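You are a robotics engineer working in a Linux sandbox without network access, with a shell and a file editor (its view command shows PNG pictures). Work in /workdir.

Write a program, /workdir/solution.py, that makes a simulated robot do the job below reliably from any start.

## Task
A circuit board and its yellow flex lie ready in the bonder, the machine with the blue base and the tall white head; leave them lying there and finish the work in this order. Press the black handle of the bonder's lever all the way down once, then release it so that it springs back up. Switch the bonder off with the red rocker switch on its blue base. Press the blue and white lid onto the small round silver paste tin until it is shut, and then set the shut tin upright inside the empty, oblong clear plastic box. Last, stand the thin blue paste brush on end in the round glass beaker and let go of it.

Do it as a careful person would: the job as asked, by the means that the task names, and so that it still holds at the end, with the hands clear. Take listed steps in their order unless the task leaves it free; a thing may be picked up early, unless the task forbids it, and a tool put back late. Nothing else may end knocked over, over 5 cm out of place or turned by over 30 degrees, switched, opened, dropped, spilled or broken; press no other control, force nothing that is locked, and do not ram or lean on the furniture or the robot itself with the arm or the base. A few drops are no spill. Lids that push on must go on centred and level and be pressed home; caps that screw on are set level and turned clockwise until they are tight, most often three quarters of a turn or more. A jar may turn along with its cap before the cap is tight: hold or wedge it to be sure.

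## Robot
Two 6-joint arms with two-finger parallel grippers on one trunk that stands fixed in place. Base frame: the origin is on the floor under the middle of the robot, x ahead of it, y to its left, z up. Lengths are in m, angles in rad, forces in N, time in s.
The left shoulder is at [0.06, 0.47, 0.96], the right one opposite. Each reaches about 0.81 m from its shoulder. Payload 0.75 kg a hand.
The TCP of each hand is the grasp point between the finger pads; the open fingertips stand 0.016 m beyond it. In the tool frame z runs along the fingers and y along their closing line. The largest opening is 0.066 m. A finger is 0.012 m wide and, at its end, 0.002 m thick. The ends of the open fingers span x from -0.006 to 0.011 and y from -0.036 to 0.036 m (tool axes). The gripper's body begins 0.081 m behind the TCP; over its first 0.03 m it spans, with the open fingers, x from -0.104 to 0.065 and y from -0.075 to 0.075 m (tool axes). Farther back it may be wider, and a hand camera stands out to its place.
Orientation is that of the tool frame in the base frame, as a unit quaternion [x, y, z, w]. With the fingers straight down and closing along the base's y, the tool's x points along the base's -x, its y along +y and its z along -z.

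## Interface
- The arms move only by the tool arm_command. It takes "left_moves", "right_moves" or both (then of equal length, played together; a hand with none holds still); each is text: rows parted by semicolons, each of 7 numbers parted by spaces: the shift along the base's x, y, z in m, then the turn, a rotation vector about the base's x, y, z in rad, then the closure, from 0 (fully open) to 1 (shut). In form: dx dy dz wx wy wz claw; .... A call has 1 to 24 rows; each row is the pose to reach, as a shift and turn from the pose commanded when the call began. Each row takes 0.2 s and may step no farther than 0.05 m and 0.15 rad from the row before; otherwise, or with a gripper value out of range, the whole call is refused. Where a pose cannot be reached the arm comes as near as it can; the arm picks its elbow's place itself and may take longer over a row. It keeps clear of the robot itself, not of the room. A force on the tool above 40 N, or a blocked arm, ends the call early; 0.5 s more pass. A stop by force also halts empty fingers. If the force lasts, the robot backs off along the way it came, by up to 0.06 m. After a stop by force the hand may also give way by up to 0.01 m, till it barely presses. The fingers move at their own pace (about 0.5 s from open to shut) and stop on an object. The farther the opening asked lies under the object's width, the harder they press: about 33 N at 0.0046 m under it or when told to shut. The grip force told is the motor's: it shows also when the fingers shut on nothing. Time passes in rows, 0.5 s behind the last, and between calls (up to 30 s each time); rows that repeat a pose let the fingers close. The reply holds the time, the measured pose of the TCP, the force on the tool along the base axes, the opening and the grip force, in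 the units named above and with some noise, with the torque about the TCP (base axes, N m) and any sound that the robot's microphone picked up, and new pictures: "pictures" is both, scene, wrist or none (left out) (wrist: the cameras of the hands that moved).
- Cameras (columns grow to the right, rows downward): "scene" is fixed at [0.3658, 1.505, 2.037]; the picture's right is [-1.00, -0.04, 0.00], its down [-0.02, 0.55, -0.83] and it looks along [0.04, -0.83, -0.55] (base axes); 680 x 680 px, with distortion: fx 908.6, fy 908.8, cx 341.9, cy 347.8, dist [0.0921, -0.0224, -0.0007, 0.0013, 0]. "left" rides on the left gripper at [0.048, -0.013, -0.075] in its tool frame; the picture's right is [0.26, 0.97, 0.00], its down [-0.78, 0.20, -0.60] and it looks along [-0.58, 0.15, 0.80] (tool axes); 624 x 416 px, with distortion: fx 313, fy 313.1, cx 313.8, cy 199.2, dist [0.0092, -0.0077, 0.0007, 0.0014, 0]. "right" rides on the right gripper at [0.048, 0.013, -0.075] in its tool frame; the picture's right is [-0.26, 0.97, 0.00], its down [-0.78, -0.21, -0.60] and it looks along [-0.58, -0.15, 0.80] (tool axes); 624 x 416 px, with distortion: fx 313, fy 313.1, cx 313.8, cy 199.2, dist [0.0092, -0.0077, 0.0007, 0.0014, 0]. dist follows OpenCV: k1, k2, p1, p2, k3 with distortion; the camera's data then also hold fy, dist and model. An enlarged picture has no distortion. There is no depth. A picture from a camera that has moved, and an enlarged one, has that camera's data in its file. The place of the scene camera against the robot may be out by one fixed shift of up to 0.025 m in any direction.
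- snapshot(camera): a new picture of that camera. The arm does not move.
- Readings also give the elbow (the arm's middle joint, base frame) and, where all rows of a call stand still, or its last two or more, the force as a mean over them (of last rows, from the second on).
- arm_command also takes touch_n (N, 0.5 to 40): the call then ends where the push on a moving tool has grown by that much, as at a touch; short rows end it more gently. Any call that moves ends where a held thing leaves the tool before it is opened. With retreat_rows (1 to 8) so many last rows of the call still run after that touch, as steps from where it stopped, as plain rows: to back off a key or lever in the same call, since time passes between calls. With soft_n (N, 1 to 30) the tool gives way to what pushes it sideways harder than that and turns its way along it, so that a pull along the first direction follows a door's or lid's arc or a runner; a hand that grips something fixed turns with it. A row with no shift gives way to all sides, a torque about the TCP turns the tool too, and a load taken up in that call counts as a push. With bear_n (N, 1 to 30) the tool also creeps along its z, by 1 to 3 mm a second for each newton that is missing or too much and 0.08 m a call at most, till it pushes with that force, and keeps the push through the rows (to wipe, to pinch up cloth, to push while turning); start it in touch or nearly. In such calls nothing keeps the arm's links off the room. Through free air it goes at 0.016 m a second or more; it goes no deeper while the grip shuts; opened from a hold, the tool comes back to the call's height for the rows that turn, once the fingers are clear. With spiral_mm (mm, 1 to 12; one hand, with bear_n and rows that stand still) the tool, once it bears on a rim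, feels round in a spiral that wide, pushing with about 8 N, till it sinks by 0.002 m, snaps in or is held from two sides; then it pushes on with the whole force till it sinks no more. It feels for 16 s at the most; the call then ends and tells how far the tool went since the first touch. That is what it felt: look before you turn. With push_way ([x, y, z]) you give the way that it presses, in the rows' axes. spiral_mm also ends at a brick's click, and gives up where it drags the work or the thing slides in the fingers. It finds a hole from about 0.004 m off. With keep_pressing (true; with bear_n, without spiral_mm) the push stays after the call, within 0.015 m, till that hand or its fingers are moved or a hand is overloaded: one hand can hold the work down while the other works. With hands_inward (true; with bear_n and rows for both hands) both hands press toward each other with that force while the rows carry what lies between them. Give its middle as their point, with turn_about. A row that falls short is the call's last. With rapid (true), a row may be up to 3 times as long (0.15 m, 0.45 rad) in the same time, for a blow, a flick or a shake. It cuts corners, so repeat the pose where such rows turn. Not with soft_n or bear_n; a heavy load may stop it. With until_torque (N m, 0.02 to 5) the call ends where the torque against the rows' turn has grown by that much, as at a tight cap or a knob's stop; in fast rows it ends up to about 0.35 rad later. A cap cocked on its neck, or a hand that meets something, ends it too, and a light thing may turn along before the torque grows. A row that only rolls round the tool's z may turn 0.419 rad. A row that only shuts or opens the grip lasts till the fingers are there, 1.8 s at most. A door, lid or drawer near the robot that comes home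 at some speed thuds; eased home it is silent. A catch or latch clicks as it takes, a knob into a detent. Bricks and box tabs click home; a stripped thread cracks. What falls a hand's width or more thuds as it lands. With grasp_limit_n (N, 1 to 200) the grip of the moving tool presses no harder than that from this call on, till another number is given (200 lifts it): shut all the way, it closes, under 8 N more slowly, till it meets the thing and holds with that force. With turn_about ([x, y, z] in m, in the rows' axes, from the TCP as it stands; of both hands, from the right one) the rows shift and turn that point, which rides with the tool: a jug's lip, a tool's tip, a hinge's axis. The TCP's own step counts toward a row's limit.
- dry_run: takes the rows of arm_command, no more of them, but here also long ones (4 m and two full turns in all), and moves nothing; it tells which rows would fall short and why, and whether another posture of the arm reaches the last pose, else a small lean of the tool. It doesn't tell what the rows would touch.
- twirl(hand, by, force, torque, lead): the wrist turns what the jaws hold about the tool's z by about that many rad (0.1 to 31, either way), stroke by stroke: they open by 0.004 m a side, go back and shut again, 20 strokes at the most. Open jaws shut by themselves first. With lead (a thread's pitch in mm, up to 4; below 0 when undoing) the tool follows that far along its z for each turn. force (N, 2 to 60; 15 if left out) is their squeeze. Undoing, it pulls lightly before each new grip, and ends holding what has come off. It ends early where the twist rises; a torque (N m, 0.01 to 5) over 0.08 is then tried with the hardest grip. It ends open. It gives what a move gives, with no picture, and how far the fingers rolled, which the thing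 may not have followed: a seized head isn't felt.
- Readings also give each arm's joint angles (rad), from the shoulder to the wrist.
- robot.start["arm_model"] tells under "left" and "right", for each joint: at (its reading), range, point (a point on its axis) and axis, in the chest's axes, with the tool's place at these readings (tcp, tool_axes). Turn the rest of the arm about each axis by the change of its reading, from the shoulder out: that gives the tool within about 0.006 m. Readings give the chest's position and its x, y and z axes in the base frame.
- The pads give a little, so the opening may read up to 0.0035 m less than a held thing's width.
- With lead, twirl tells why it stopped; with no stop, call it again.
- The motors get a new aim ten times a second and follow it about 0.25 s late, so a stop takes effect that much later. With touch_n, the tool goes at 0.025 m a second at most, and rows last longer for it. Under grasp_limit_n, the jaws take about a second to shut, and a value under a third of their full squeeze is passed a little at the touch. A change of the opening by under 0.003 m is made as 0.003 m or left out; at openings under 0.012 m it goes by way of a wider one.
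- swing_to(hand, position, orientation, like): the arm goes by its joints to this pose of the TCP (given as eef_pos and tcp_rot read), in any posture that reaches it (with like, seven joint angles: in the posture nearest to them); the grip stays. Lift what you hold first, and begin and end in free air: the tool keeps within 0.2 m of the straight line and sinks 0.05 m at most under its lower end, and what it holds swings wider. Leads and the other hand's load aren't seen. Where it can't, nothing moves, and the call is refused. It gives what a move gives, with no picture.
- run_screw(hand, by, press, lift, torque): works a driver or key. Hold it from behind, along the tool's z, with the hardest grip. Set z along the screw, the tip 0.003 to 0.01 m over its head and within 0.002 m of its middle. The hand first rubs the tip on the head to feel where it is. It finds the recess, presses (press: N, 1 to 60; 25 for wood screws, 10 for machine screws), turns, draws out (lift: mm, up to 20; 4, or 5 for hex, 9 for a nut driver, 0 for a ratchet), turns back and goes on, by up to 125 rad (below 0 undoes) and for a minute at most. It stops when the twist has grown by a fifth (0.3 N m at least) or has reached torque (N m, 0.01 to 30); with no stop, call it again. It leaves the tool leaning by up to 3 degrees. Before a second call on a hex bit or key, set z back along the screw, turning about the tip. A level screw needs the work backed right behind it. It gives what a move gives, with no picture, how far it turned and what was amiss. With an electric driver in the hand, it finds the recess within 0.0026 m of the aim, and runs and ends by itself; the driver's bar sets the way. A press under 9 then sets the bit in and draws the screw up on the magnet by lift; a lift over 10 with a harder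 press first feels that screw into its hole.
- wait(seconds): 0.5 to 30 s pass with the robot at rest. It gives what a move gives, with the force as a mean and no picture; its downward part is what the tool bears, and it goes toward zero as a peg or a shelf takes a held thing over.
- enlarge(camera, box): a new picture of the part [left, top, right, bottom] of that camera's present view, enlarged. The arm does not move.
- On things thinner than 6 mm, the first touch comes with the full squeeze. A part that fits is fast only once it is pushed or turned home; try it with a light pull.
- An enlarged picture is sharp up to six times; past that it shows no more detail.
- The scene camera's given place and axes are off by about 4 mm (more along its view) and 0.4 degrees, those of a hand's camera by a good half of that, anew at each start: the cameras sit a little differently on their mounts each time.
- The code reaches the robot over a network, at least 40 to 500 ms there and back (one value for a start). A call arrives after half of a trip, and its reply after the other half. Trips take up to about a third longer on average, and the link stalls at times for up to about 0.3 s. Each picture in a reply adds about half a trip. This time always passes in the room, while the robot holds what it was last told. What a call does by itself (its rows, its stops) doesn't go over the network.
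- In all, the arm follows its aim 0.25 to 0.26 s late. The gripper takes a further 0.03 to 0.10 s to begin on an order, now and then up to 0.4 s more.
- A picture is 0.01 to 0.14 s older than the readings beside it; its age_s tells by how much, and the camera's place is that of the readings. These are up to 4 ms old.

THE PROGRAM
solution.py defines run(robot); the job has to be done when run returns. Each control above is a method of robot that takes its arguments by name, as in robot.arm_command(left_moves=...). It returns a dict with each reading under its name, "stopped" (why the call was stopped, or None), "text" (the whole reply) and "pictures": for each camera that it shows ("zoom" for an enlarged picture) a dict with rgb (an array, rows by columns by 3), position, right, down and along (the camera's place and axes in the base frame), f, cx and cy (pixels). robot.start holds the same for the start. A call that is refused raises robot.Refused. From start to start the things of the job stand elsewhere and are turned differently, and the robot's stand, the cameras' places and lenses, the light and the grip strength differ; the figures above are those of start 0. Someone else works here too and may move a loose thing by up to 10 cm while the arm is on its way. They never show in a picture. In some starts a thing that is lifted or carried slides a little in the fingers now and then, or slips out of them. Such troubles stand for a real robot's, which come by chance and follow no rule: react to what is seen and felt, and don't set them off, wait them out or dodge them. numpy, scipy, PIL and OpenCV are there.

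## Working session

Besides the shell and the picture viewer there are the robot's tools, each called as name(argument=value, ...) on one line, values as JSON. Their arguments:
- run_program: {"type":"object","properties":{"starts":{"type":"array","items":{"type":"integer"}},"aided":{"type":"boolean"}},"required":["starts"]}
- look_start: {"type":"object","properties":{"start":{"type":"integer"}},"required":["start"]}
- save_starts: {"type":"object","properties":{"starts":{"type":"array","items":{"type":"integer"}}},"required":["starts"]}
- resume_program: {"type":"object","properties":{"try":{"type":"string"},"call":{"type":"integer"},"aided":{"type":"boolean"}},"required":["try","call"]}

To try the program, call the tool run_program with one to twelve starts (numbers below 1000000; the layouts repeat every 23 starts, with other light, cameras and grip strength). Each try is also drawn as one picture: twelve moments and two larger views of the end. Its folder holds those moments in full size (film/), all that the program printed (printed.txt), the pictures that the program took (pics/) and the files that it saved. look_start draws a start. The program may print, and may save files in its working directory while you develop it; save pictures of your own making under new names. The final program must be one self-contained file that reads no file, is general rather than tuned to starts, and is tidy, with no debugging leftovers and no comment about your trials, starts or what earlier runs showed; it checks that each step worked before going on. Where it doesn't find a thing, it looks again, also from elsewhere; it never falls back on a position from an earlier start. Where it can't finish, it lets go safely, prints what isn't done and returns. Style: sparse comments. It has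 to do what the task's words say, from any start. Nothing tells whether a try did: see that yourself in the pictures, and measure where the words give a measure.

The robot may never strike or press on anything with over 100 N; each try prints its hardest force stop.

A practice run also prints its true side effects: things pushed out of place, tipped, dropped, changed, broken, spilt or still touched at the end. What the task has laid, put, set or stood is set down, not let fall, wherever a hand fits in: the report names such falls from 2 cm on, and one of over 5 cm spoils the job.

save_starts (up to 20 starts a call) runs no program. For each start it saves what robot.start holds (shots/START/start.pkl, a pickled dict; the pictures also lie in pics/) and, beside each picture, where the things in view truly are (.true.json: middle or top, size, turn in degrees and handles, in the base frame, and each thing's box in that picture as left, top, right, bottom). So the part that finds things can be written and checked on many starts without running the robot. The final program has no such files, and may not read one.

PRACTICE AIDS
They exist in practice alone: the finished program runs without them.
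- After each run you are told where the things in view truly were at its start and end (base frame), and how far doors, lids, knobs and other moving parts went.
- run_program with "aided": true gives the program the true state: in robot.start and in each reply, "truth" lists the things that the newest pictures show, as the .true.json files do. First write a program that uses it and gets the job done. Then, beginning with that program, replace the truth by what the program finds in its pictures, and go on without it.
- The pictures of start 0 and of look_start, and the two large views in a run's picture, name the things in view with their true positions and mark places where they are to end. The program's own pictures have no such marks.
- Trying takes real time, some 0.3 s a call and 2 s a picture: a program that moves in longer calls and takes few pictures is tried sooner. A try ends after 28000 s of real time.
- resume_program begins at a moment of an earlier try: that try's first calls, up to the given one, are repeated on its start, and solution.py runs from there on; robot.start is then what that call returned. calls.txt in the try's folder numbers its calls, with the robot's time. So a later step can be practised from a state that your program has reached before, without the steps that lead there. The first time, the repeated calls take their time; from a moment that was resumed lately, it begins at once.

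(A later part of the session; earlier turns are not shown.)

View /workdir/view/a.png

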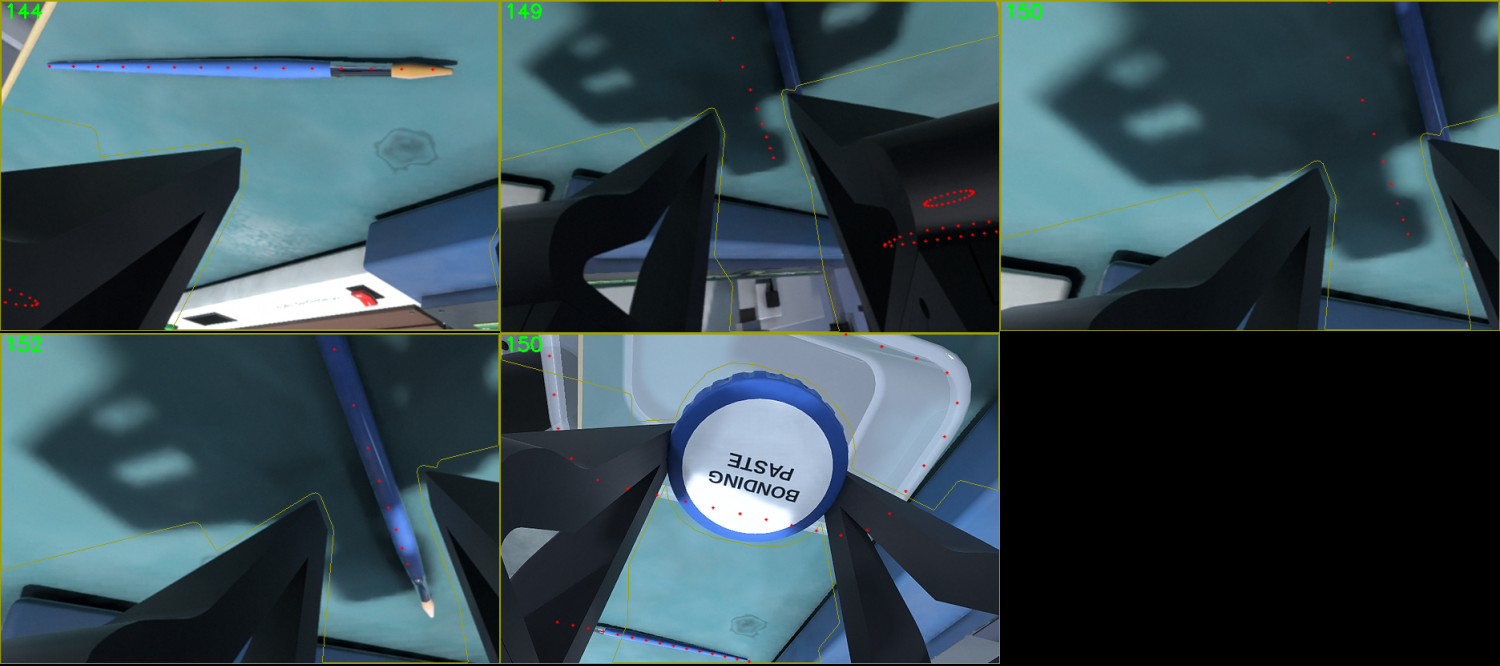

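run_program(starts=[23000,23001,23002,23003,23004,23005,23006,23007,23008,23009,23010,23022])

```text
start 23000: the program ran to its end; ended at 337 s after 188 calls; force stops 0; side effects: none; picture: runs/032_start23000/film.png
truly, at the start (base frame, m): bonder lever middle [0.588, 0.165, 1.205], turned to -0.0 degrees (shut 0.0, open 62.0); bonder heater switch middle [0.575, 0.44, 0.906], turned to 9.0 degrees (shut -9.0, open 9.0); bonding paste tin middle [0.482, 0.085, 0.858], turned -66.0 degrees; paste brush middle [0.422, -0.097, 0.855], turned 3.0 degrees; lab beaker middle [0.509, -0.308, 0.897], turned -35.0 degrees; heat tape roll middle [0.39, 0.61, 0.855], turned -90.0 degrees; lidded parts box middle [0.474, 0.322, 0.88], turned 96.0 degrees; test button middle [0.606, -0.425, 0.894], slid to -0.0 (shut 0.0, open 0.003); clear tape roll middle [0.39, 0.73, 0.856], turned -90.0 degrees; curled end of the flex middle [0.512, 0.651, 0.851], turned to 1.3 degrees (shut 0.0, open 80.0); middle of the flex middle [0.525, 0.65, 0.85], turned to 0.0 degrees (shut 0.0, open 80.0); driver flex middle [0.538, 0.649, 0.85], turned 175.0 degrees; bonder head middle [0.66, 0.25, 1.021], slid to 0.0 (shut 0.0, open 0.043)
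truly, at the end (base frame, m): bonder lever middle [0.588, 0.165, 1.205], turned to -0.0 degrees (shut 0.0, open 62.0); bonder heater switch middle [0.575, 0.44, 0.906], turned to -9.0 degrees (shut -9.0, open 9.0); paste brush middle [0.514, -0.279, 0.95], turned 84.0 degrees; lab beaker middle [0.508, -0.308, 0.897], turned -35.0 degrees; heat tape roll middle [0.39, 0.61, 0.855], turned -90.0 degrees; lidded parts box middle [0.474, 0.322, 0.88], turned 96.0 degrees; paste tin lid middle [0.476, 0.32, 0.869], turned 117.0 degrees; test button middle [0.606, -0.425, 0.894], slid to -0.0 (shut 0.0, open 0.003); curled end of the flex middle [0.512, 0.651, 0.851], turned to 1.3 degrees (shut 0.0, open 80.0); middle of the flex middle [0.525, 0.65, 0.85], turned to 0.0 degrees (shut 0.0, open 80.0); driver flex middle [0.538, 0.649, 0.85], turned 175.0 degrees; bonder head middle [0.66, 0.25, 1.021], slid to 0.0 (shut 0.0, open 0.043)
truly, parts that move: bonder lever turns from 0 (shut) to 62 (open) degrees: -0 at the start, -0 to 62 on the way, -0 at the end; bonder heater switch turns from -9 (shut) to 9 (open) degrees: 9 at the start, -9 to 9 on the way, -9 at the end; test button slides from 0 (shut) to 3 (open) mm: -0 at the start, -0 to -0 on the way, -0 at the end; curled end of the flex turns from 0 (shut) to 80 (open) degrees: 1.3 at the start, 1.3 to 1.3 on the way, 1.3 at the end; middle of the flex turns from 0 (shut) to 80 (open) degrees: 0 at the start, 0 to 0 on the way, 0 at the end; bonder head slides from 0 (shut) to 43 (open) mm: 0 at the start, 0 to 43 on the way, 0 at the end; preheater dial turns from 0 (shut) to 270 (open) degrees: 0 at the start, 0 to 0 on the way, 0 at the end; tester lid turns from 0 (shut) to 100 (open) degrees: 100 at the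 start, 100 to 100 on the way, 100 at the end
All steps are done.

start 23001: the program ran to its end; ended at 343 s after 174 calls; force stops 0; side effects: none; picture: runs/032_start23001/film.png
truly, at the start (base frame, m): bonder lever middle [0.638, 0.165, 1.205], turned to -0.0 degrees (shut 0.0, open 62.0); bonder heater switch middle [0.625, 0.44, 0.906], turned to 9.0 degrees (shut -9.0, open 9.0); bonding paste tin middle [0.465, 0.136, 0.858], turned 163.0 degrees; chip box top [0.472, 0.286, 0.854], turned -118.0 degrees; paste brush middle [0.425, -0.083, 0.855], turned 65.0 degrees; lab beaker middle [0.45, -0.282, 0.897], turned 64.0 degrees; heat tape roll middle [0.44, 0.61, 0.855], turned -90.0 degrees; lidded parts box middle [0.472, 0.286, 0.88], turned -118.0 degrees; clear tape roll middle [0.44, 0.73, 0.856], turned -90.0 degrees; curled end of the flex middle [0.562, 0.651, 0.851], turned to 1.3 degrees (shut 0.0, open 80.0); test button middle [0.656, -0.425, 0.894], slid to -0.0 (shut 0.0, open 0.003); middle of the flex middle [0.575, 0.65, 0.85], turned to 0.0 degrees (shut 0.0, open 80.0)
truly, at the end (base frame, m): bonder lever middle [0.638, 0.165, 1.205], turned to -0.0 degrees (shut 0.0, open 62.0); bonder heater switch middle [0.625, 0.44, 0.906], turned to -9.0 degrees (shut -9.0, open 9.0); chip box top [0.472, 0.286, 0.854], turned -118.0 degrees; paste brush middle [0.45, -0.25, 0.951], turned 80.0 degrees; lab beaker middle [0.45, -0.282, 0.897], turned 64.0 degrees; heat tape roll middle [0.44, 0.61, 0.855], turned -90.0 degrees; lidded parts box middle [0.472, 0.286, 0.88], turned -118.0 degrees; paste tin lid middle [0.473, 0.284, 0.869], turned 21.0 degrees; curled end of the flex middle [0.562, 0.651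, 0.851], turned to 1.3 degrees (shut 0.0, open 80.0); test button middle [0.656, -0.425, 0.894], slid to -0.0 (shut 0.0, open 0.003)
truly, parts that move: bonder lever turns from 0 (shut) to 62 (open) degrees: -0 at the start, -0 to 62 on the way, -0 at the end; bonder heater switch turns from -9 (shut) to 9 (open) degrees: 9 at the start, -9 to 9 on the way, -9 at the end; curled end of the flex turns from 0 (shut) to 80 (open) degrees: 1.3 at the start, 1.3 to 1.3 on the way, 1.3 at the end; test button slides from 0 (shut) to 3 (open) mm: -0 at the start, -0 to -0 on the way, -0 at the end; middle of the flex turns from 0 (shut) to 80 (open) degrees: 0 at the start, 0 to 0 on the way, 0 at the end; preheater dial turns from 0 (shut) to 270 (open) degrees: 0 at the start, 0 to 0 on the way, 0 at the end; tester power switch turns from -9 (shut) to 9 (open) degrees: -9 at the start, -9 to -9 on the way, -9 at the end; bonder head slides from 0 (shut) to 43 (open) mm: 0 at the start, 0 to 43 on the way, 0 at the end
All steps are done.

start 23002: the program ran to its end; ended at 368 s after 218 calls; force stops 0; side effects: none; picture: runs/032_start23002/film.png
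truly, at the start (base frame, m): bonder lever middle [0.588, 0.165, 1.205], turned to -0.0 degrees (shut 0.0, open 62.0); bonder heater switch middle [0.575, 0.44, 0.906], turned to 9.0 degrees (shut -9.0, open 9.0); bonding paste tin middle [0.431, -0.01, 0.858], turned 9.0 degrees; chip box top [0.389, 0.168, 0.854], turned -110.0 degrees; paste brush middle [0.369, -0.156, 0.855], turned -94.0 degrees; lab beaker middle [0.479, -0.219, 0.897], turned -147.0 degrees; heat tape roll middle [0.39, 0.61, 0.855], turned -90.0 degrees; test button middle [0.606, -0.425, 0.894], slid to -0.0 (shut 0.0, open 0.003); clear tape roll middle [0.39, 0.73, 0.856], turned -90.0 degrees; curled end of the flex middle [0.512, 0.651, 0.851], turned to 1.3 degrees (shut 0.0, open 80.0); middle of the flex middle [0.525, 0.65, 0.85], turned to 0.0 degrees (shut 0.0, open 80.0); lidded parts box middle [0.389, 0.168, 0.88], turned -110.0 degrees; driver flex middle [0.538, 0.649, 0.85], turned 175.0 degrees; bonder head middle [0.66, 0.25, 1.021], slid to 0.0 (shut 0.0, open 0.043)
truly, at the end (base frame, m): bonder lever middle [0.588, 0.165, 1.205], turned to -0.0 degrees (shut 0.0, open 62.0); bonder heater switch middle [0.575, 0.44, 0.906], turned to -9.0 degrees (shut -9.0, open 9.0); chip box top [0.389, 0.168, 0.854], turned -110.0 degrees; paste brush middle [0.406, -0.246, 0.951], turned 82.0 degrees; lab beaker middle [0.406, -0.274, 0.897], turned -142.0 degrees; test button middle [0.606, -0.425, 0.894], slid to -0.0 (shut 0.0, open 0.003); lidded parts box middle [0.389, 0.168, 0.88], turned -110.0 degrees; paste tin lid middle [0.39, 0.166, 0.869], turned -7.0 degrees; bonder head middle [0.66, 0.25, 1.021], slid to 0.0 (shut 0.0, open 0.043)
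truly, parts that move: bonder lever turns from 0 (shut) to 62 (open) degrees: -0 at the start, -0 to 62 on the way, -0 at the end; bonder heater switch turns from -9 (shut) to 9 (open) degrees: 9 at the start, -9 to 9 on the way, -9 at the end; test button slides from 0 (shut) to 3 (open) mm: -0 at the start, -0 to -0 on the way, -0 at the end; curled end of the flex turns from 0 (shut) to 80 (open) degrees: 1.3 at the start, 1.3 to 1.3 on the way, 1.3 at the end; middle of the flex turns from 0 (shut) to 80 (open) degrees: 0 at the start, 0 to 0 on the way, 0 at the end; bonder head slides from 0 (shut) to 43 (open) mm: 0 at the start, 0 to 43 on the way, 0 at the end; preheater dial turns from 0 (shut) to 270 (open) degrees: 0 at the start, 0 to 0 on the way, 0 at the end; tester lid turns from 0 (shut) to 100 (open) degrees: 100 at the start, 100 to 100 on the way, 100 at the end
All steps are done.

start 23003: the program ran to its end; ended at 559 s after 262 calls; force stops 0; side effects: none; picture: runs/032_start23003/film.png
truly, at the start (base frame, m): bonder lever middle [0.538, 0.215, 1.205], turned to -0.0 degrees (shut 0.0, open 62.0); bonder heater switch middle [0.525, 0.49, 0.906], turned to 9.0 degrees (shut -9.0, open 9.0); bonding paste tin middle [0.418, 0.189, 0.858], turned 6.0 degrees; chip box top [0.316, 0.279, 0.854], turned -99.0 degrees; paste brush middle [0.305, 0.064, 0.855], turned -75.0 degrees; lab beaker middle [0.415, -0.236, 0.897], turned 82.0 degrees; lidded parts box middle [0.316, 0.279, 0.88], turned -99.0 degrees; heat tape roll middle [0.34, 0.66, 0.855], turned -90.0 degrees; bonder head middle [0.61, 0.3, 1.021], slid to 0.0 (shut 0.0, open 0.043); test button middle [0.556, -0.375, 0.894], slid to -0.0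 (shut 0.0, open 0.003); hot bar middle [0.61, 0.3, 0.976], slid to -0.0 (shut 0.0, open 0.003); driver flex middle [0.592, 0.313, 0.913], turned -90.0 degrees; middle of the flex middle [0.592, 0.3, 0.913], turned to 0.0 degrees (shut 0.0, open 80.0); curled end of the flex middle [0.462, 0.701, 0.851], turned to 1.3 degrees (shut 0.0, open 80.0); curled end of the flex middle [0.592, 0.287, 0.915], turned to 1.3 degrees (shut 0.0, open 80.0); middle of the flex middle [0.475, 0.7, 0.85], turned to 0.0 degrees (shut 0.0, open 80.0)
truly, at the end (base frame, m): bonder lever middle [0.538, 0.215, 1.205], turned to -0.0 degrees (shut 0.0, open 62.0); bonder heater switch middle [0.525, 0.49, 0.906], turned to -9.0 degrees (shut -9.0, open 9.0); bonding paste tin middle [0.318, 0.277, 0.862], turned 9.0 degrees; chip box top [0.316, 0.279, 0.854], turned -99.0 degrees; paste brush middle [0.419, -0.204, 0.95], turned 82.0 degrees; lab beaker middle [0.415, -0.236, 0.897], turned 81.0 degrees; lidded parts box middle [0.316, 0.279, 0.88], turned -99.0 degrees; paste tin lid middle [0.318, 0.277, 0.869], turned -87.0 degrees; heat tape roll middle [0.34, 0.66, 0.855], turned -90.0 degrees; test button middle [0.556, -0.375, 0.894], slid to -0.0 (shut 0.0, open 0.003); bonder head middle [0.61, 0.3, 1.021], slid to 0.0 (shut 0.0, open 0.043); hot bar middle [0.61, 0.3, 0.976], slid to -0.0 (shut 0.0, open 0.003); driver flex middle [0.592, 0.313, 0.913], turned -90.0 degrees; middle of the flex middle [0.592, 0.3, 0.913], turned to 0.0 degrees (shut 0.0, open 80.0); preheater dial middle [0.511, -0.7, 0.884], turned to 0.0 degrees (shut 0.0, open 270.0); curled end of the flex middle [0.462, 0.701, 0.851], turned to 1.3 degrees (shut 0.0, open 80.0)
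truly, parts that move: bonder lever turns from 0 (shut) to 62 (open) degrees: -0 at the start, -0 to 62 on the way, -0 at the end; bonder heater switch turns from -9 (shut) to 9 (open) degrees: 9 at the start, -9 to 9 on the way, -9 at the end; bonder head slides from 0 (shut) to 43 (open) mm: 0 at the start, 0 to 43 on the way, 0 at the end; test button slides from 0 (shut) to 3 (open) mm: -0 at the start, -0 to -0 on the way, -0 at the end; hot bar slides from 0 (shut) to 3 (open) mm: -0 at the start, -0 to 0.9 on the way, -0 at the end; middle of the flex turns from 0 (shut) to 80 (open) degrees: 0 at the start, 0 to 0 on the way, 0 at the end; curled end of the flex turns from 0 (shut) to 80 (open) degrees: 1.3 at the start, 1.3 to 1.3 on the way, 1.3 at the end; curled end of the flex turns from 0 (shut) to 80 (open) degrees: 1.3 at the start, 1.3 to 1.3 on the way, 1.3 at the end
Trouble: the brush is not seen where it was
Trouble: the brush is not seen where it was
Trouble: the brush is not in the fingers
Trouble: the brush is not in the fingers
All steps are done.

start 23004: the program ran to its end; ended at 329 s after 196 calls; force stops 0; side effects: none; picture: runs/032_start23004/film.png
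truly, at the start (base frame, m): bonder lever middle [0.588, 0.165, 1.205], turned to -0.0 degrees (shut 0.0, open 62.0); bonder heater switch middle [0.575, 0.44, 0.906], turned to 9.0 degrees (shut -9.0, open 9.0); bonding paste tin middle [0.461, 0.141, 0.858], turned 34.0 degrees; chip box top [0.42, 0.291, 0.854], turned -74.0 degrees; paste brush middle [0.421, -0.027, 0.855], turned 96.0 degrees; lab beaker middle [0.43, -0.267, 0.897], turned 157.0 degrees; heat tape roll middle [0.39, 0.61, 0.855], turned -90.0 degrees; lidded parts box middle [0.42, 0.291, 0.88], turned -74.0 degrees; test button middle [0.606, -0.425, 0.894], slid to -0.0 (shut 0.0, open 0.003); clear tape roll middle [0.39, 0.73, 0.856], turned -90.0 degrees; curled end of the flex middle [0.512, 0.651, 0.851], turned to 1.3 degrees (shut 0.0, open 80.0); middle of the flex middle [0.525, 0.65, 0.85], turned to 0.0 degrees (shut 0.0, open 80.0); driver flex middle [0.538, 0.649, 0.85], turned 175.0 degrees; bonder head middle [0.66, 0.25, 1.021], slid to 0.0 (shut 0.0, open 0.043)
truly, at the end (base frame, m): bonder lever middle [0.588, 0.165, 1.205], turned to -0.0 degrees (shut 0.0, open 62.0); bonder heater switch middle [0.575, 0.44, 0.906], turned to -9.0 degrees (shut -9.0, open 9.0); bonding paste tin middle [0.421, 0.289, 0.862], turned 166.0 degrees; chip box top [0.42, 0.291, 0.854], turned -74.0 degrees; paste brush middle [0.428, -0.237, 0.951], turned 85.0 degrees; lab beaker middle [0.429, -0.267, 0.897], turned 157.0 degrees; test button middle [0.606, -0.425, 0.894], slid to -0.0 (shut 0.0, open 0.003); board tester middle [0.655, -0.235, 0.885], turned -90.0 degrees; tester lid middle [0.728, -0.235, 0.947], turned to 100.0 degrees (shut 0.0, open 100.0); tester power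 switch middle [0.605, -0.035, 0.896], turned to -9.0 degrees (shut -9.0, open 9.0); heat tape roll middle [0.39, 0.61, 0.855], turned -90.0 degrees; lidded parts box middle [0.42, 0.291, 0.88], turned -74.0 degrees; paste tin lid middle [0.421, 0.289, 0.869], turned 111.0 degrees; bonder head middle [0.66, 0.25, 1.021], slid to 0.0 (shut 0.0, open 0.043)
truly, parts that move: bonder lever turns from 0 (shut) to 62 (open) degrees: -0 at the start, -0 to 62 on the way, -0 at the end; bonder heater switch turns from -9 (shut) to 9 (open) degrees: 9 at the start, -9 to 9 on the way, -9 at the end; test button slides from 0 (shut) to 3 (open) mm: -0 at the start, -0 to -0 on the way, -0 at the end; curled end of the flex turns from 0 (shut) to 80 (open) degrees: 1.3 at the start, 1.3 to 1.3 on the way, 1.3 at the end; middle of the flex turns from 0 (shut) to 80 (open) degrees: 0 at the start, 0 to 0 on the way, 0 at the end; bonder head slides from 0 (shut) to 43 (open) mm: 0 at the start, 0 to 43 on the way, 0 at the end; preheater dial turns from 0 (shut) to 270 (open) degrees: 0 at the start, 0 to 0 on the way, 0 at the end; tester lid turns from 0 (shut) to 100 (open) degrees: 100 at the start, 100 to 100 on the way, 100 at the end
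Trouble: the brush is not seen where it was
Trouble: the right arm finds no clear way
Trouble: the right arm finds no clear way
Trouble: the right arm finds no clear way
All steps are done.

start 23005: the program ran to its end; ended at 335 s after 181 calls; force stops 0; side effects: none; picture: runs/032_start23005/film.png
truly, at the start (base frame, m): bonder lever middle [0.588, 0.165, 1.205], turned to -0.0 degrees (shut 0.0, open 62.0); bonder heater switch middle [0.575, 0.44, 0.906], turned to 9.0 degrees (shut -9.0, open 9.0); bonding paste tin middle [0.5, 0.08, 0.858], turned -90.0 degrees; chip box top [0.414, 0.203, 0.854], turned 145.0 degrees; paste brush middle [0.39, -0.058, 0.855], turned -127.0 degrees; lab beaker middle [0.424, -0.238, 0.897], turned 160.0 degrees; heat tape roll middle [0.39, 0.61, 0.855], turned -90.0 degrees; lidded parts box middle [0.414, 0.203, 0.88], turned 145.0 degrees; test button middle [0.606, -0.425, 0.894], slid to -0.0 (shut 0.0, open 0.003); clear tape roll middle [0.39, 0.73, 0.856], turned -90.0 degrees; curled end of the flex middle [0.512, 0.651, 0.851], turned to 1.3 degrees (shut 0.0, open 80.0); middle of the flex middle [0.525, 0.65, 0.85], turned to 0.0 degrees (shut 0.0, open 80.0); driver flex middle [0.538, 0.649, 0.85], turned 175.0 degrees; bonder head middle [0.66, 0.25, 1.021], slid to 0.0 (shut 0.0, open 0.043)
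truly, at the end (base frame, m): bonder lever middle [0.588, 0.165, 1.205], turned to -0.0 degrees (shut 0.0, open 62.0); bonder heater switch middle [0.575, 0.44, 0.906], turned to -9.0 degrees (shut -9.0, open 9.0); bonding paste tin middle [0.417, 0.202, 0.862], turned 166.0 degrees; paste brush middle [0.426, -0.208, 0.951], turned 77.0 degrees; lab beaker middle [0.424, -0.238, 0.897], turned 160.0 degrees; heat tape roll middle [0.39, 0.61, 0.855], turned -90.0 degrees; lidded parts box middle [0.414, 0.203, 0.88], turned 145.0 degrees; test button middle [0.606, -0.425, 0.894], slid to -0.0 (shut 0.0, open 0.003); clear tape roll middle [0.39, 0.73, 0.856], turned -90.0 degrees; paste tin lid middle [0.417, 0.202, 0.869], turned -171.0 degrees; bonder head middle [0.66, 0.25, 1.021], slid to 0.0 (shut 0.0, open 0.043)
truly, parts that move: bonder lever turns from 0 (shut) to 62 (open) degrees: -0 at the start, -0 to 62 on the way, -0 at the end; bonder heater switch turns from -9 (shut) to 9 (open) degrees: 9 at the start, -9 to 9 on the way, -9 at the end; test button slides from 0 (shut) to 3 (open) mm: -0 at the start, -0 to -0 on the way, -0 at the end; curled end of the flex turns from 0 (shut) to 80 (open) degrees: 1.3 at the start, 1.3 to 1.3 on the way, 1.3 at the end; middle of the flex turns from 0 (shut) to 80 (open) degrees: 0 at the start, 0 to 0 on the way, 0 at the end; bonder head slides from 0 (shut) to 43 (open) mm: 0 at the start, 0 to 43 on the way, 0 at the end; preheater dial turns from 0 (shut) to 270 (open) degrees: 0 at the start, 0 to 0 on the way, 0 at the end; tester lid turns from 0 (shut) to 100 (open) degrees: 100 at the start, 100 to 100 on the way, 100 at the end
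All steps are done.

start 23006: the program ran to its end; ended at 315 s after 173 calls; force stops 0; side effects: none; picture: runs/032_start23006/film.png
truly, at the start (base frame, m): bonder lever middle [0.538, 0.215, 1.205], turned to -0.0 degrees (shut 0.0, open 62.0); bonder heater switch middle [0.525, 0.49, 0.906], turned to 9.0 degrees (shut -9.0, open 9.0); bonding paste tin middle [0.38, 0.121, 0.858], turned 169.0 degrees; chip box top [0.352, 0.273, 0.854], turned -128.0 degrees; paste brush middle [0.375, -0.072, 0.855], turned 2.0 degrees; lab beaker middle [0.364, -0.177, 0.897], turned -167.0 degrees; lidded parts box middle [0.352, 0.273, 0.88], turned -128.0 degrees; heat tape roll middle [0.34, 0.66, 0.855], turned -90.0 degrees; bonder head middle [0.61, 0.3, 1.021], slid to 0.0 (shut 0.0, open 0.043); test button middle [0.556, -0.375, 0.894], slid to -0.0 (shut 0.0, open 0.003); driver flex middle [0.592, 0.313, 0.913], turned -90.0 degrees; preheater dial middle [0.511, -0.7, 0.884], turned to 0.0 degrees (shut 0.0, open 270.0); curled end of the flex middle [0.462, 0.701, 0.851], turned to 1.3 degrees (shut 0.0, open 80.0); middle of the flex middle [0.592, 0.3, 0.913], turned to 0.0 degrees (shut 0.0, open 80.0); curled end of the flex middle [0.592, 0.287, 0.915], turned to 1.3 degrees (shut 0.0, open 80.0); middle of the flex middle [0.475, 0.7, 0.85], turned to 0.0 degrees (shut 0.0, open 80.0)
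truly, at the end (base frame, m): bonder lever middle [0.538, 0.215, 1.205], turned to -0.0 degrees (shut 0.0, open 62.0); bonder heater switch middle [0.525, 0.49, 0.906], turned to -9.0 degrees (shut -9.0, open 9.0); chip box top [0.352, 0.273, 0.854], turned -128.0 degrees; paste brush middle [0.37, -0.148, 0.951], turned 80.0 degrees; lab beaker middle [0.364, -0.177, 0.897], turned -167.0 degrees; lidded parts box middle [0.352, 0.273, 0.88], turned -128.0 degrees; paste tin lid middle [0.354, 0.27, 0.869], turned -37.0 degrees; heat tape roll middle [0.34, 0.66, 0.855], turned -90.0 degrees; bonder head middle [0.61, 0.3, 1.021], slid to 0.0 (shut 0.0, open 0.043); test button middle [0.556, -0.375, 0.894], slid to -0.0 (shut 0.0, open 0.003); driver flex middle [0.592, 0.313, 0.913], turned -90.0 degrees; curled end of the flex middle [0.462, 0.701, 0.851], turned to 1.3 degrees (shut 0.0, open 80.0); preheater dial middle [0.511, -0.7, 0.884], turned to 0.0 degrees (shut 0.0, open 270.0); middle of the flex middle [0.592, 0.3, 0.913], turned to 0.0 degrees (shut 0.0, open 80.0); curled end of the flex middle [0.592, 0.287, 0.915], turned to 1.3 degrees (shut 0.0, open 80.0); middle of the flex middle [0.475, 0.7, 0.85], turned to 0.0 degrees (shut 0.0, open 80.0)
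truly, parts that move: bonder lever turns from 0 (shut) to 62 (open) degrees: -0 at the start, -0 to 62 on the way, -0 at the end; bonder heater switch turns from -9 (shut) to 9 (open) degrees: 9 at the start, -9 to 9 on the way, -9 at the end; bonder head slides from 0 (shut) to 43 (open) mm: 0 at the start, 0 to 43 on the way, 0 at the end; test button slides from 0 (shut) to 3 (open) mm: -0 at the start, -0 to -0 on the way, -0 at the end; preheater dial turns from 0 (shut) to 270 (open) degrees: 0 at the start, 0 to 0 on the way, 0 at the end; curled end of the flex turns from 0 (shut) to 80 (open) degrees: 1.3 at the start, 1.3 to 1.3 on the way, 1.3 at the end; middle of the flex turns from 0 (shut) to 80 (open) degrees: 0 at the start, 0 to 0 on the way, 0 at the end; curled end of the flex turns from 0 (shut) to 80 (open) degrees: 1.3 at the start, 1.3 to 1.3 on the way, 1.3 at the end
All steps are done.

start 23007: the program ran to its end; ended at 496 s after 266 calls; force stops 0; side effects: none; picture: runs/032_start23007/film.png
truly, at the start (base frame, m): bonder lever middle [0.588, 0.215, 1.205], turned to -0.0 degrees (shut 0.0, open 62.0); bonder heater switch middle [0.575, 0.49, 0.906], turned to 9.0 degrees (shut -9.0, open 9.0); bonding paste tin middle [0.495, 0.082, 0.858], turned 9.0 degrees; chip box top [0.411, 0.39, 0.854], turned -20.0 degrees; paste brush middle [0.372, 0.125, 0.855], turned 114.0 degrees; lab beaker middle [0.422, -0.182, 0.897], turned -137.0 degrees; lidded parts box middle [0.411, 0.39, 0.88], turned -20.0 degrees; heat tape roll middle [0.39, 0.66, 0.855], turned -90.0 degrees; test button middle [0.606, -0.375, 0.894], slid to -0.0 (shut 0.0, open 0.003); bonder head middle [0.66, 0.3, 1.021],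 slid to 0.0 (shut 0.0, open 0.043); curled end of the flex middle [0.512, 0.701, 0.851], turned to 1.3 degrees (shut 0.0, open 80.0); clear tape roll middle [0.39, 0.78, 0.856], turned -90.0 degrees; preheater dial middle [0.561, -0.7, 0.884], turned to 0.0 degrees (shut 0.0, open 270.0); middle of the flex middle [0.525, 0.7, 0.85], turned to 0.0 degrees (shut 0.0, open 80.0); job card middle [0.4, -0.78, 0.85], turned -87.0 degrees; driver flex middle [0.642, 0.313, 0.913], turned -90.0 degrees
truly, at the end (base frame, m): bonder lever middle [0.588, 0.215, 1.205], turned to -0.0 degrees (shut 0.0, open 62.0); bonder heater switch middle [0.575, 0.49, 0.906], turned to -9.0 degrees (shut -9.0, open 9.0); chip box top [0.412, 0.39, 0.854], turned -20.0 degrees; paste brush middle [0.421, -0.154, 0.951], turned 81.0 degrees; lab beaker middle [0.422, -0.182, 0.897], turned -137.0 degrees; lidded parts box middle [0.412, 0.39, 0.88], turned -20.0 degrees; paste tin lid middle [0.415, 0.386, 0.869], turned -24.0 degrees; heat tape roll middle [0.39, 0.66, 0.855], turned -90.0 degrees; test button middle [0.606, -0.375, 0.894], slid to -0.0 (shut 0.0, open 0.003); curled end of the flex middle [0.512, 0.701, 0.851], turned to 1.3 degrees (shut 0.0, open 80.0); clear tape roll middle [0.39, 0.78, 0.856], turned -90.0 degrees; preheater dial middle [0.561, -0.7, 0.884], turned to 0.0 degrees (shut 0.0, open 270.0)
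truly, parts that move: bonder lever turns from 0 (shut) to 62 (open) degrees: -0 at the start, -0 to 62 on the way, -0 at the end; bonder heater switch turns from -9 (shut) to 9 (open) degrees: 9 at the start, -9 to 9 on the way, -9 at the end; test button slides from 0 (shut) to 3 (open) mm: -0 at the start, -0 to -0 on the way, -0 at the end; bonder head slides from 0 (shut) to 43 (open) mm: 0 at the start, 0 to 43 on the way, 0 at the end; curled end of the flex turns from 0 (shut) to 80 (open) degrees: 1.3 at the start, 1.3 to 1.3 on the way, 1.3 at the end; preheater dial turns from 0 (shut) to 270 (open) degrees: 0 at the start, 0 to 0 on the way, 0 at the end; middle of the flex turns from 0 (shut) to 80 (open) degrees: 0 at the start, 0 to 0 on the way, 0 at the end; tester power switch turns from -9 (shut) to 9 (open) degrees: -9 at the start, -9 to -9 on the way, -9 at the end
Trouble: left arm: stopped in row 9 (left hand): the held thing left the tool; the commanded pose is now the measured one
Trouble: the shut tin is not in the fingers
All steps are done.

start 23008: the program ran to its end; ended at 383 s after 179 calls; force stops 0; side effects: none; picture: runs/032_start23008/film.png
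truly, at the start (base frame, m): bonder lever middle [0.588, 0.165, 1.205], turned to -0.0 degrees (shut 0.0, open 62.0); bonder heater switch middle [0.575, 0.44, 0.906], turned to 9.0 degrees (shut -9.0, open 9.0); bonding paste tin middle [0.491, 0.2, 0.858], turned -88.0 degrees; chip box top [0.435, 0.368, 0.854], turned 178.0 degrees; paste brush middle [0.347, -0.079, 0.855], turned 87.0 degrees; lab beaker middle [0.427, -0.263, 0.897], turned -158.0 degrees; lidded parts box middle [0.435, 0.368, 0.88], turned 178.0 degrees; heat tape roll middle [0.39, 0.61, 0.855], turned -90.0 degrees; test button middle [0.606, -0.425, 0.894], slid to -0.0 (shut 0.0, open 0.003); clear tape roll middle [0.39, 0.73, 0.856], turned -90.0 degrees; curled end of the flex middle [0.512, 0.651, 0.851], turned to 1.3 degrees (shut 0.0, open 80.0); middle of the flex middle [0.525, 0.65, 0.85], turned to 0.0 degrees (shut 0.0, open 80.0); driver flex middle [0.538, 0.649, 0.85], turned 175.0 degrees; bonder head middle [0.66, 0.25, 1.021], slid to 0.0 (shut 0.0, open 0.043)
truly, at the end (base frame, m): bonder lever middle [0.588, 0.165, 1.205], turned to -0.0 degrees (shut 0.0, open 62.0); bonder heater switch middle [0.575, 0.44, 0.906], turned to -9.0 degrees (shut -9.0, open 9.0); chip box top [0.435, 0.368, 0.854], turned 178.0 degrees; paste brush middle [0.429, -0.234, 0.95], turned 81.0 degrees; lab beaker middle [0.427, -0.263, 0.897], turned -158.0 degrees; lidded parts box middle [0.435, 0.368, 0.88], turned 178.0 degrees; paste tin lid middle [0.436, 0.368, 0.869], turned 176.0 degrees; heat tape roll middle [0.39, 0.61, 0.855], turned -90.0 degrees; test button middle [0.606, -0.425, 0.894], slid to -0.0 (shut 0.0, open 0.003); bonder head middle [0.66, 0.25, 1.021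], slid to 0.0 (shut 0.0, open 0.043)
truly, parts that move: bonder lever turns from 0 (shut) to 62 (open) degrees: -0 at the start, -0 to 62 on the way, -0 at the end; bonder heater switch turns from -9 (shut) to 9 (open) degrees: 9 at the start, -9 to 9 on the way, -9 at the end; test button slides from 0 (shut) to 3 (open) mm: -0 at the start, -0 to -0 on the way, -0 at the end; curled end of the flex turns from 0 (shut) to 80 (open) degrees: 1.3 at the start, 1.3 to 1.3 on the way, 1.3 at the end; middle of the flex turns from 0 (shut) to 80 (open) degrees: 0 at the start, 0 to 0 on the way, 0 at the end; bonder head slides from 0 (shut) to 43 (open) mm: 0 at the start, 0 to 43 on the way, 0 at the end; preheater dial turns from 0 (shut) to 270 (open) degrees: 0 at the start, 0 to 0 on the way, 0 at the end; tester lid turns from 0 (shut) to 100 (open) degrees: 100 at the start, 100 to 100 on the way, 100 at the end
All steps are done.

start 23009: the program ran to its end; ended at 196 s after 83 calls; force stops 0; side effects: none; picture: runs/032_start23009/film.png
truly, at the start (base frame, m): bonder lever middle [0.588, 0.165, 1.205], turned to -0.0 degrees (shut 0.0, open 62.0); bonder heater switch middle [0.575, 0.44, 0.906], turned to 9.0 degrees (shut -9.0, open 9.0); bonding paste tin middle [0.487, 0.095, 0.858], turned -51.0 degrees; chip box top [0.418, 0.34, 0.854], turned -103.0 degrees; paste brush middle [0.405, -0.028, 0.855], turned 96.0 degrees; lab beaker middle [0.485, -0.167, 0.897], turned 93.0 degrees; lidded parts box middle [0.418, 0.34, 0.88], turned -103.0 degrees; heat tape roll middle [0.39, 0.61, 0.855], turned -90.0 degrees; test button middle [0.606, -0.425, 0.894], slid to -0.0 (shut 0.0, open 0.003); clear tape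 roll middle [0.39, 0.73, 0.856], turned -90.0 degrees; curled end of the flex middle [0.512, 0.651, 0.851], turned to 1.3 degrees (shut 0.0, open 80.0); middle of the flex middle [0.525, 0.65, 0.85], turned to 0.0 degrees (shut 0.0, open 80.0); driver flex middle [0.538, 0.649, 0.85], turned 175.0 degrees; bonder head middle [0.66, 0.25, 1.021], slid to 0.0 (shut 0.0, open 0.043)
truly, at the end (base frame, m): bonder lever middle [0.588, 0.165, 1.205], turned to -0.0 degrees (shut 0.0, open 62.0); bonder heater switch middle [0.575, 0.44, 0.906], turned to -9.0 degrees (shut -9.0, open 9.0); bonding paste tin middle [0.487, 0.095, 0.858], turned -51.0 degrees; chip box top [0.418, 0.34, 0.854], turned -103.0 degrees; paste brush middle [0.405, -0.028, 0.855], turned 96.0 degrees; lab beaker middle [0.485, -0.167, 0.897], turned 93.0 degrees; lidded parts box middle [0.418, 0.34, 0.88], turned -103.0 degrees; heat tape roll middle [0.39, 0.61, 0.855], turned -90.0 degrees; test button middle [0.606, -0.425, 0.894], slid to -0.0 (shut 0.0, open 0.003); clear tape roll middle [0.39, 0.73, 0.856], turned -90.0 degrees; curled end of the flex middle [0.512, 0.651, 0.851], turned to 1.3 degrees (shut 0.0, open 80.0); middle of the flex middle [0.525, 0.65, 0.85], turned to 0.0 degrees (shut 0.0, open 80.0); driver flex middle [0.538, 0.649, 0.85], turned 175.0 degrees; bonder head middle [0.66, 0.25, 1.021], slid to 0.0 (shut 0.0, open 0.043)
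truly, parts that move: bonder lever turns from 0 (shut) to 62 (open) degrees: -0 at the start, -0 to 62 on the way, -0 at the end; bonder heater switch turns from -9 (shut) to 9 (open) degrees: 9 at the start, -9 to 9 on the way, -9 at the end; test button slides from 0 (shut) to 3 (open) mm: -0 at the start, -0 to -0 on the way, -0 at the end; curled end of the flex turns from 0 (shut) to 80 (open) degrees: 1.3 at the start, 1.3 to 1.3 on the way, 1.3 at the end; middle of the flex turns from 0 (shut) to 80 (open) degrees: 0 at the start, 0 to 0 on the way, 0 at the end; bonder head slides from 0 (shut) to 43 (open) mm: 0 at the start, 0 to 43 on the way, 0 at the end; preheater dial turns from 0 (shut) to 270 (open) degrees: 0 at the start, 0 to 0 on the way, 0 at the end; tester lid turns from 0 (shut) to 100 (open) degrees: 100 at the start, 100 to 100 on the way, 100 at the end
Trouble: the lid is out of reach
Trouble: the lid is out of reach
Trouble: the lid is out of reach
Trouble: the lid is out of reach
Trouble: the lid is out of reach
Not done: shut the tin; set the tin in the box; stand the brush in the beaker

start 23010: the program ran to its end; ended at 345 s after 181 calls; force stops 0; side effects: none; picture: runs/032_start23010/film.png
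truly, at the start (base frame, m): bonder lever middle [0.488, 0.265, 1.205], turned to -0.0 degrees (shut 0.0, open 62.0); bonder heater switch middle [0.475, 0.54, 0.906], turned to 9.0 degrees (shut -9.0, open 9.0); bonding paste tin middle [0.37, 0.168, 0.858], turned 84.0 degrees; chip box top [0.296, 0.407, 0.854], turned 80.0 degrees; paste brush middle [0.245, 0.035, 0.855], turned -75.0 degrees; lab beaker middle [0.359, -0.061, 0.897], turned -174.0 degrees; lidded parts box middle [0.296, 0.407, 0.88], turned 80.0 degrees; bonder head middle [0.56, 0.35, 1.021], slid to 0.0 (shut 0.0, open 0.043); hot bar middle [0.56, 0.35, 0.976], slid to -0.0 (shut 0.0, open 0.003); driver flex middle [0.542, 0.363, 0.913], turned -90.0 degrees; middle of the flex middle [0.542, 0.35, 0.913], turned to 0.0 degrees (shut 0.0, open 80.0); preheater dial middle [0.461, -0.65, 0.884], turned to 0.0 degrees (shut 0.0, open 270.0); curled end of the flex middle [0.542, 0.337, 0.915], turned to 1.3 degrees (shut 0.0, open 80.0); bonder middle [0.583, 0.35, 1.03], turned -90.0 degrees; SB-3227 source board middle [0.568, 0.35, 0.913], turned -90.0 degrees; heat tape roll middle [0.29, 0.71, 0.855], turned -90.0 degrees
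truly, at the end (base frame, m): bonder lever middle [0.488, 0.265, 1.205], turned to -0.0 degrees (shut 0.0, open 62.0); bonder heater switch middle [0.475, 0.54, 0.906], turned to -9.0 degrees (shut -9.0, open 9.0); bonding paste tin middle [0.298, 0.405, 0.862], turned 108.0 degrees; chip box top [0.296, 0.407, 0.854], turned 80.0 degrees; paste brush middle [0.386, -0.051, 0.95], turned 22.0 degrees; lab beaker middle [0.359, -0.061, 0.897], turned -174.0 degrees; lidded parts box middle [0.296, 0.407, 0.88], turned 80.0 degrees; paste tin lid middle [0.298, 0.405, 0.869], turned -65.0 degrees; bonder head middle [0.56, 0.35, 1.021], slid to 0.0 (shut 0.0, open 0.043); hot bar middle [0.56, 0.35, 0.976], slid to -0.0 (shut 0.0, open 0.003); driver flex middle [0.542, 0.363, 0.913], turned -90.0 degrees; preheater dial middle [0.461, -0.65, 0.884], turned to 0.0 degrees (shut 0.0, open 270.0); middle of the flex middle [0.542, 0.35, 0.913], turned to 0.0 degrees (shut 0.0, open 80.0); test button middle [0.506, -0.325, 0.894], slid to -0.0 (shut 0.0, open 0.003); curled end of the flex middle [0.542, 0.337, 0.915], turned to 1.3 degrees (shut 0.0, open 80.0); bonder middle [0.583, 0.35, 1.03], turned -90.0 degrees
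truly, parts that move: bonder lever turns from 0 (shut) to 62 (open) degrees: -0 at the start, -0 to 62 on the way, -0 at the end; bonder heater switch turns from -9 (shut) to 9 (open) degrees: 9 at the start, -9 to 9 on the way, -9 at the end; bonder head slides from 0 (shut) to 43 (open) mm: 0 at the start, 0 to 43 on the way, 0 at the end; hot bar slides from 0 (shut) to 3 (open) mm: -0 at the start, -0 to 0.9 on the way, -0 at the end; middle of the flex turns from 0 (shut) to 80 (open) degrees: 0 at the start, 0 to 0 on the way, 0 at the end; preheater dial turns from 0 (shut) to 270 (open) degrees: 0 at the start, 0 to 0 on the way, 0 at the end; curled end of the flex turns from 0 (shut) to 80 (open) degrees: 1.3 at the start, 1.3 to 1.3 on the way, 1.3 at the end; test button slides from 0 (shut) to 3 (open) mm: -0 at the start, -0 to -0 on the way, -0 at the end
All steps are done.

start 23022: the program ran to its end; ended at 427 s after 203 calls; force stops 0; side effects: none; picture: runs/032_start23022/film.png
truly, at the start (base frame, m): bonder lever middle [0.538, 0.215, 1.205], turned to -0.0 degrees (shut 0.0, open 62.0); bonder heater switch middle [0.525, 0.49, 0.906], turned to 9.0 degrees (shut -9.0, open 9.0); bonding paste tin middle [0.425, 0.212, 0.858], turned -179.0 degrees; chip box top [0.401, 0.356, 0.854], turned -93.0 degrees; paste brush middle [0.311, 0.097, 0.855], turned -63.0 degrees; lab beaker middle [0.343, -0.219, 0.897], turned 157.0 degrees; lidded parts box middle [0.401, 0.356, 0.88], turned -93.0 degrees; heat tape roll middle [0.34, 0.66, 0.855], turned -90.0 degrees; test button middle [0.556, -0.375, 0.894], slid to -0.0 (shut 0.0, open 0.003); bonder head middle [0.61, 0.3, 1.021], slid to 0.0 (shut 0.0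, open 0.043); driver flex middle [0.592, 0.313, 0.913], turned -90.0 degrees; preheater dial middle [0.511, -0.7, 0.884], turned to 0.0 degrees (shut 0.0, open 270.0); middle of the flex middle [0.592, 0.3, 0.913], turned to 0.0 degrees (shut 0.0, open 80.0); curled end of the flex middle [0.592, 0.287, 0.915], turned to 1.3 degrees (shut 0.0, open 80.0); clear tape roll middle [0.34, 0.78, 0.856], turned -90.0 degrees; job card middle [0.35, -0.78, 0.85], turned -87.0 degrees
truly, at the end (base frame, m): bonder lever middle [0.538, 0.215, 1.205], turned to -0.0 degrees (shut 0.0, open 62.0); bonder heater switch middle [0.525, 0.49, 0.906], turned to -9.0 degrees (shut -9.0, open 9.0); bonding paste tin middle [0.404, 0.354, 0.862], turned -146.0 degrees; chip box top [0.402, 0.356, 0.854], turned -93.0 degrees; paste brush middle [0.343, -0.189, 0.951], turned 81.0 degrees; lab beaker middle [0.343, -0.219, 0.897], turned 157.0 degrees; lidded parts box middle [0.402, 0.356, 0.88], turned -93.0 degrees; paste tin lid middle [0.404, 0.354, 0.869], turned 12.0 degrees; test button middle [0.556, -0.375, 0.894], slid to -0.0 (shut 0.0, open 0.003); bonder head middle [0.61, 0.3, 1.021], slid to 0.0 (shut 0.0, open 0.043); preheater dial middle [0.511, -0.7, 0.884], turned to 0.0 degrees (shut 0.0, open 270.0); driver flex middle [0.592, 0.313, 0.913], turned -90.0 degrees; middle of the flex middle [0.592, 0.3, 0.913], turned to 0.0 degrees (shut 0.0, open 80.0); curled end of the flex middle [0.592, 0.287, 0.915], turned to 1.3 degrees (shut 0.0, open 80.0); job card middle [0.35, -0.78, 0.85], turned -87.0 degrees; bonder middle [0.633, 0.3, 1.03], turned -90.0 degrees
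truly, parts that move: bonder lever turns from 0 (shut) to 62 (open) degrees: -0 at the start, -0 to 62 on the way, -0 at the end; bonder heater switch turns from -9 (shut) to 9 (open) degrees: 9 at the start, -9 to 9 on the way, -9 at the end; test button slides from 0 (shut) to 3 (open) mm: -0 at the start, -0 to -0 on the way, -0 at the end; bonder head slides from 0 (shut) to 43 (open) mm: 0 at the start, 0 to 43 on the way, 0 at the end; preheater dial turns from 0 (shut) to 270 (open) degrees: 0 at the start, 0 to 0 on the way, 0 at the end; middle of the flex turns from 0 (shut) to 80 (open) degrees: 0 at the start, 0 to 0 on the way, 0 at the end; curled end of the flex turns from 0 (shut) to 80 (open) degrees: 1.3 at the start, 1.3 to 1.3 on the way, 1.3 at the end; tester lid turns from 0 (shut) to 100 (open) degrees: 100 at the start, 100 to 100 on the way, 100 at the end
All steps are done.
```

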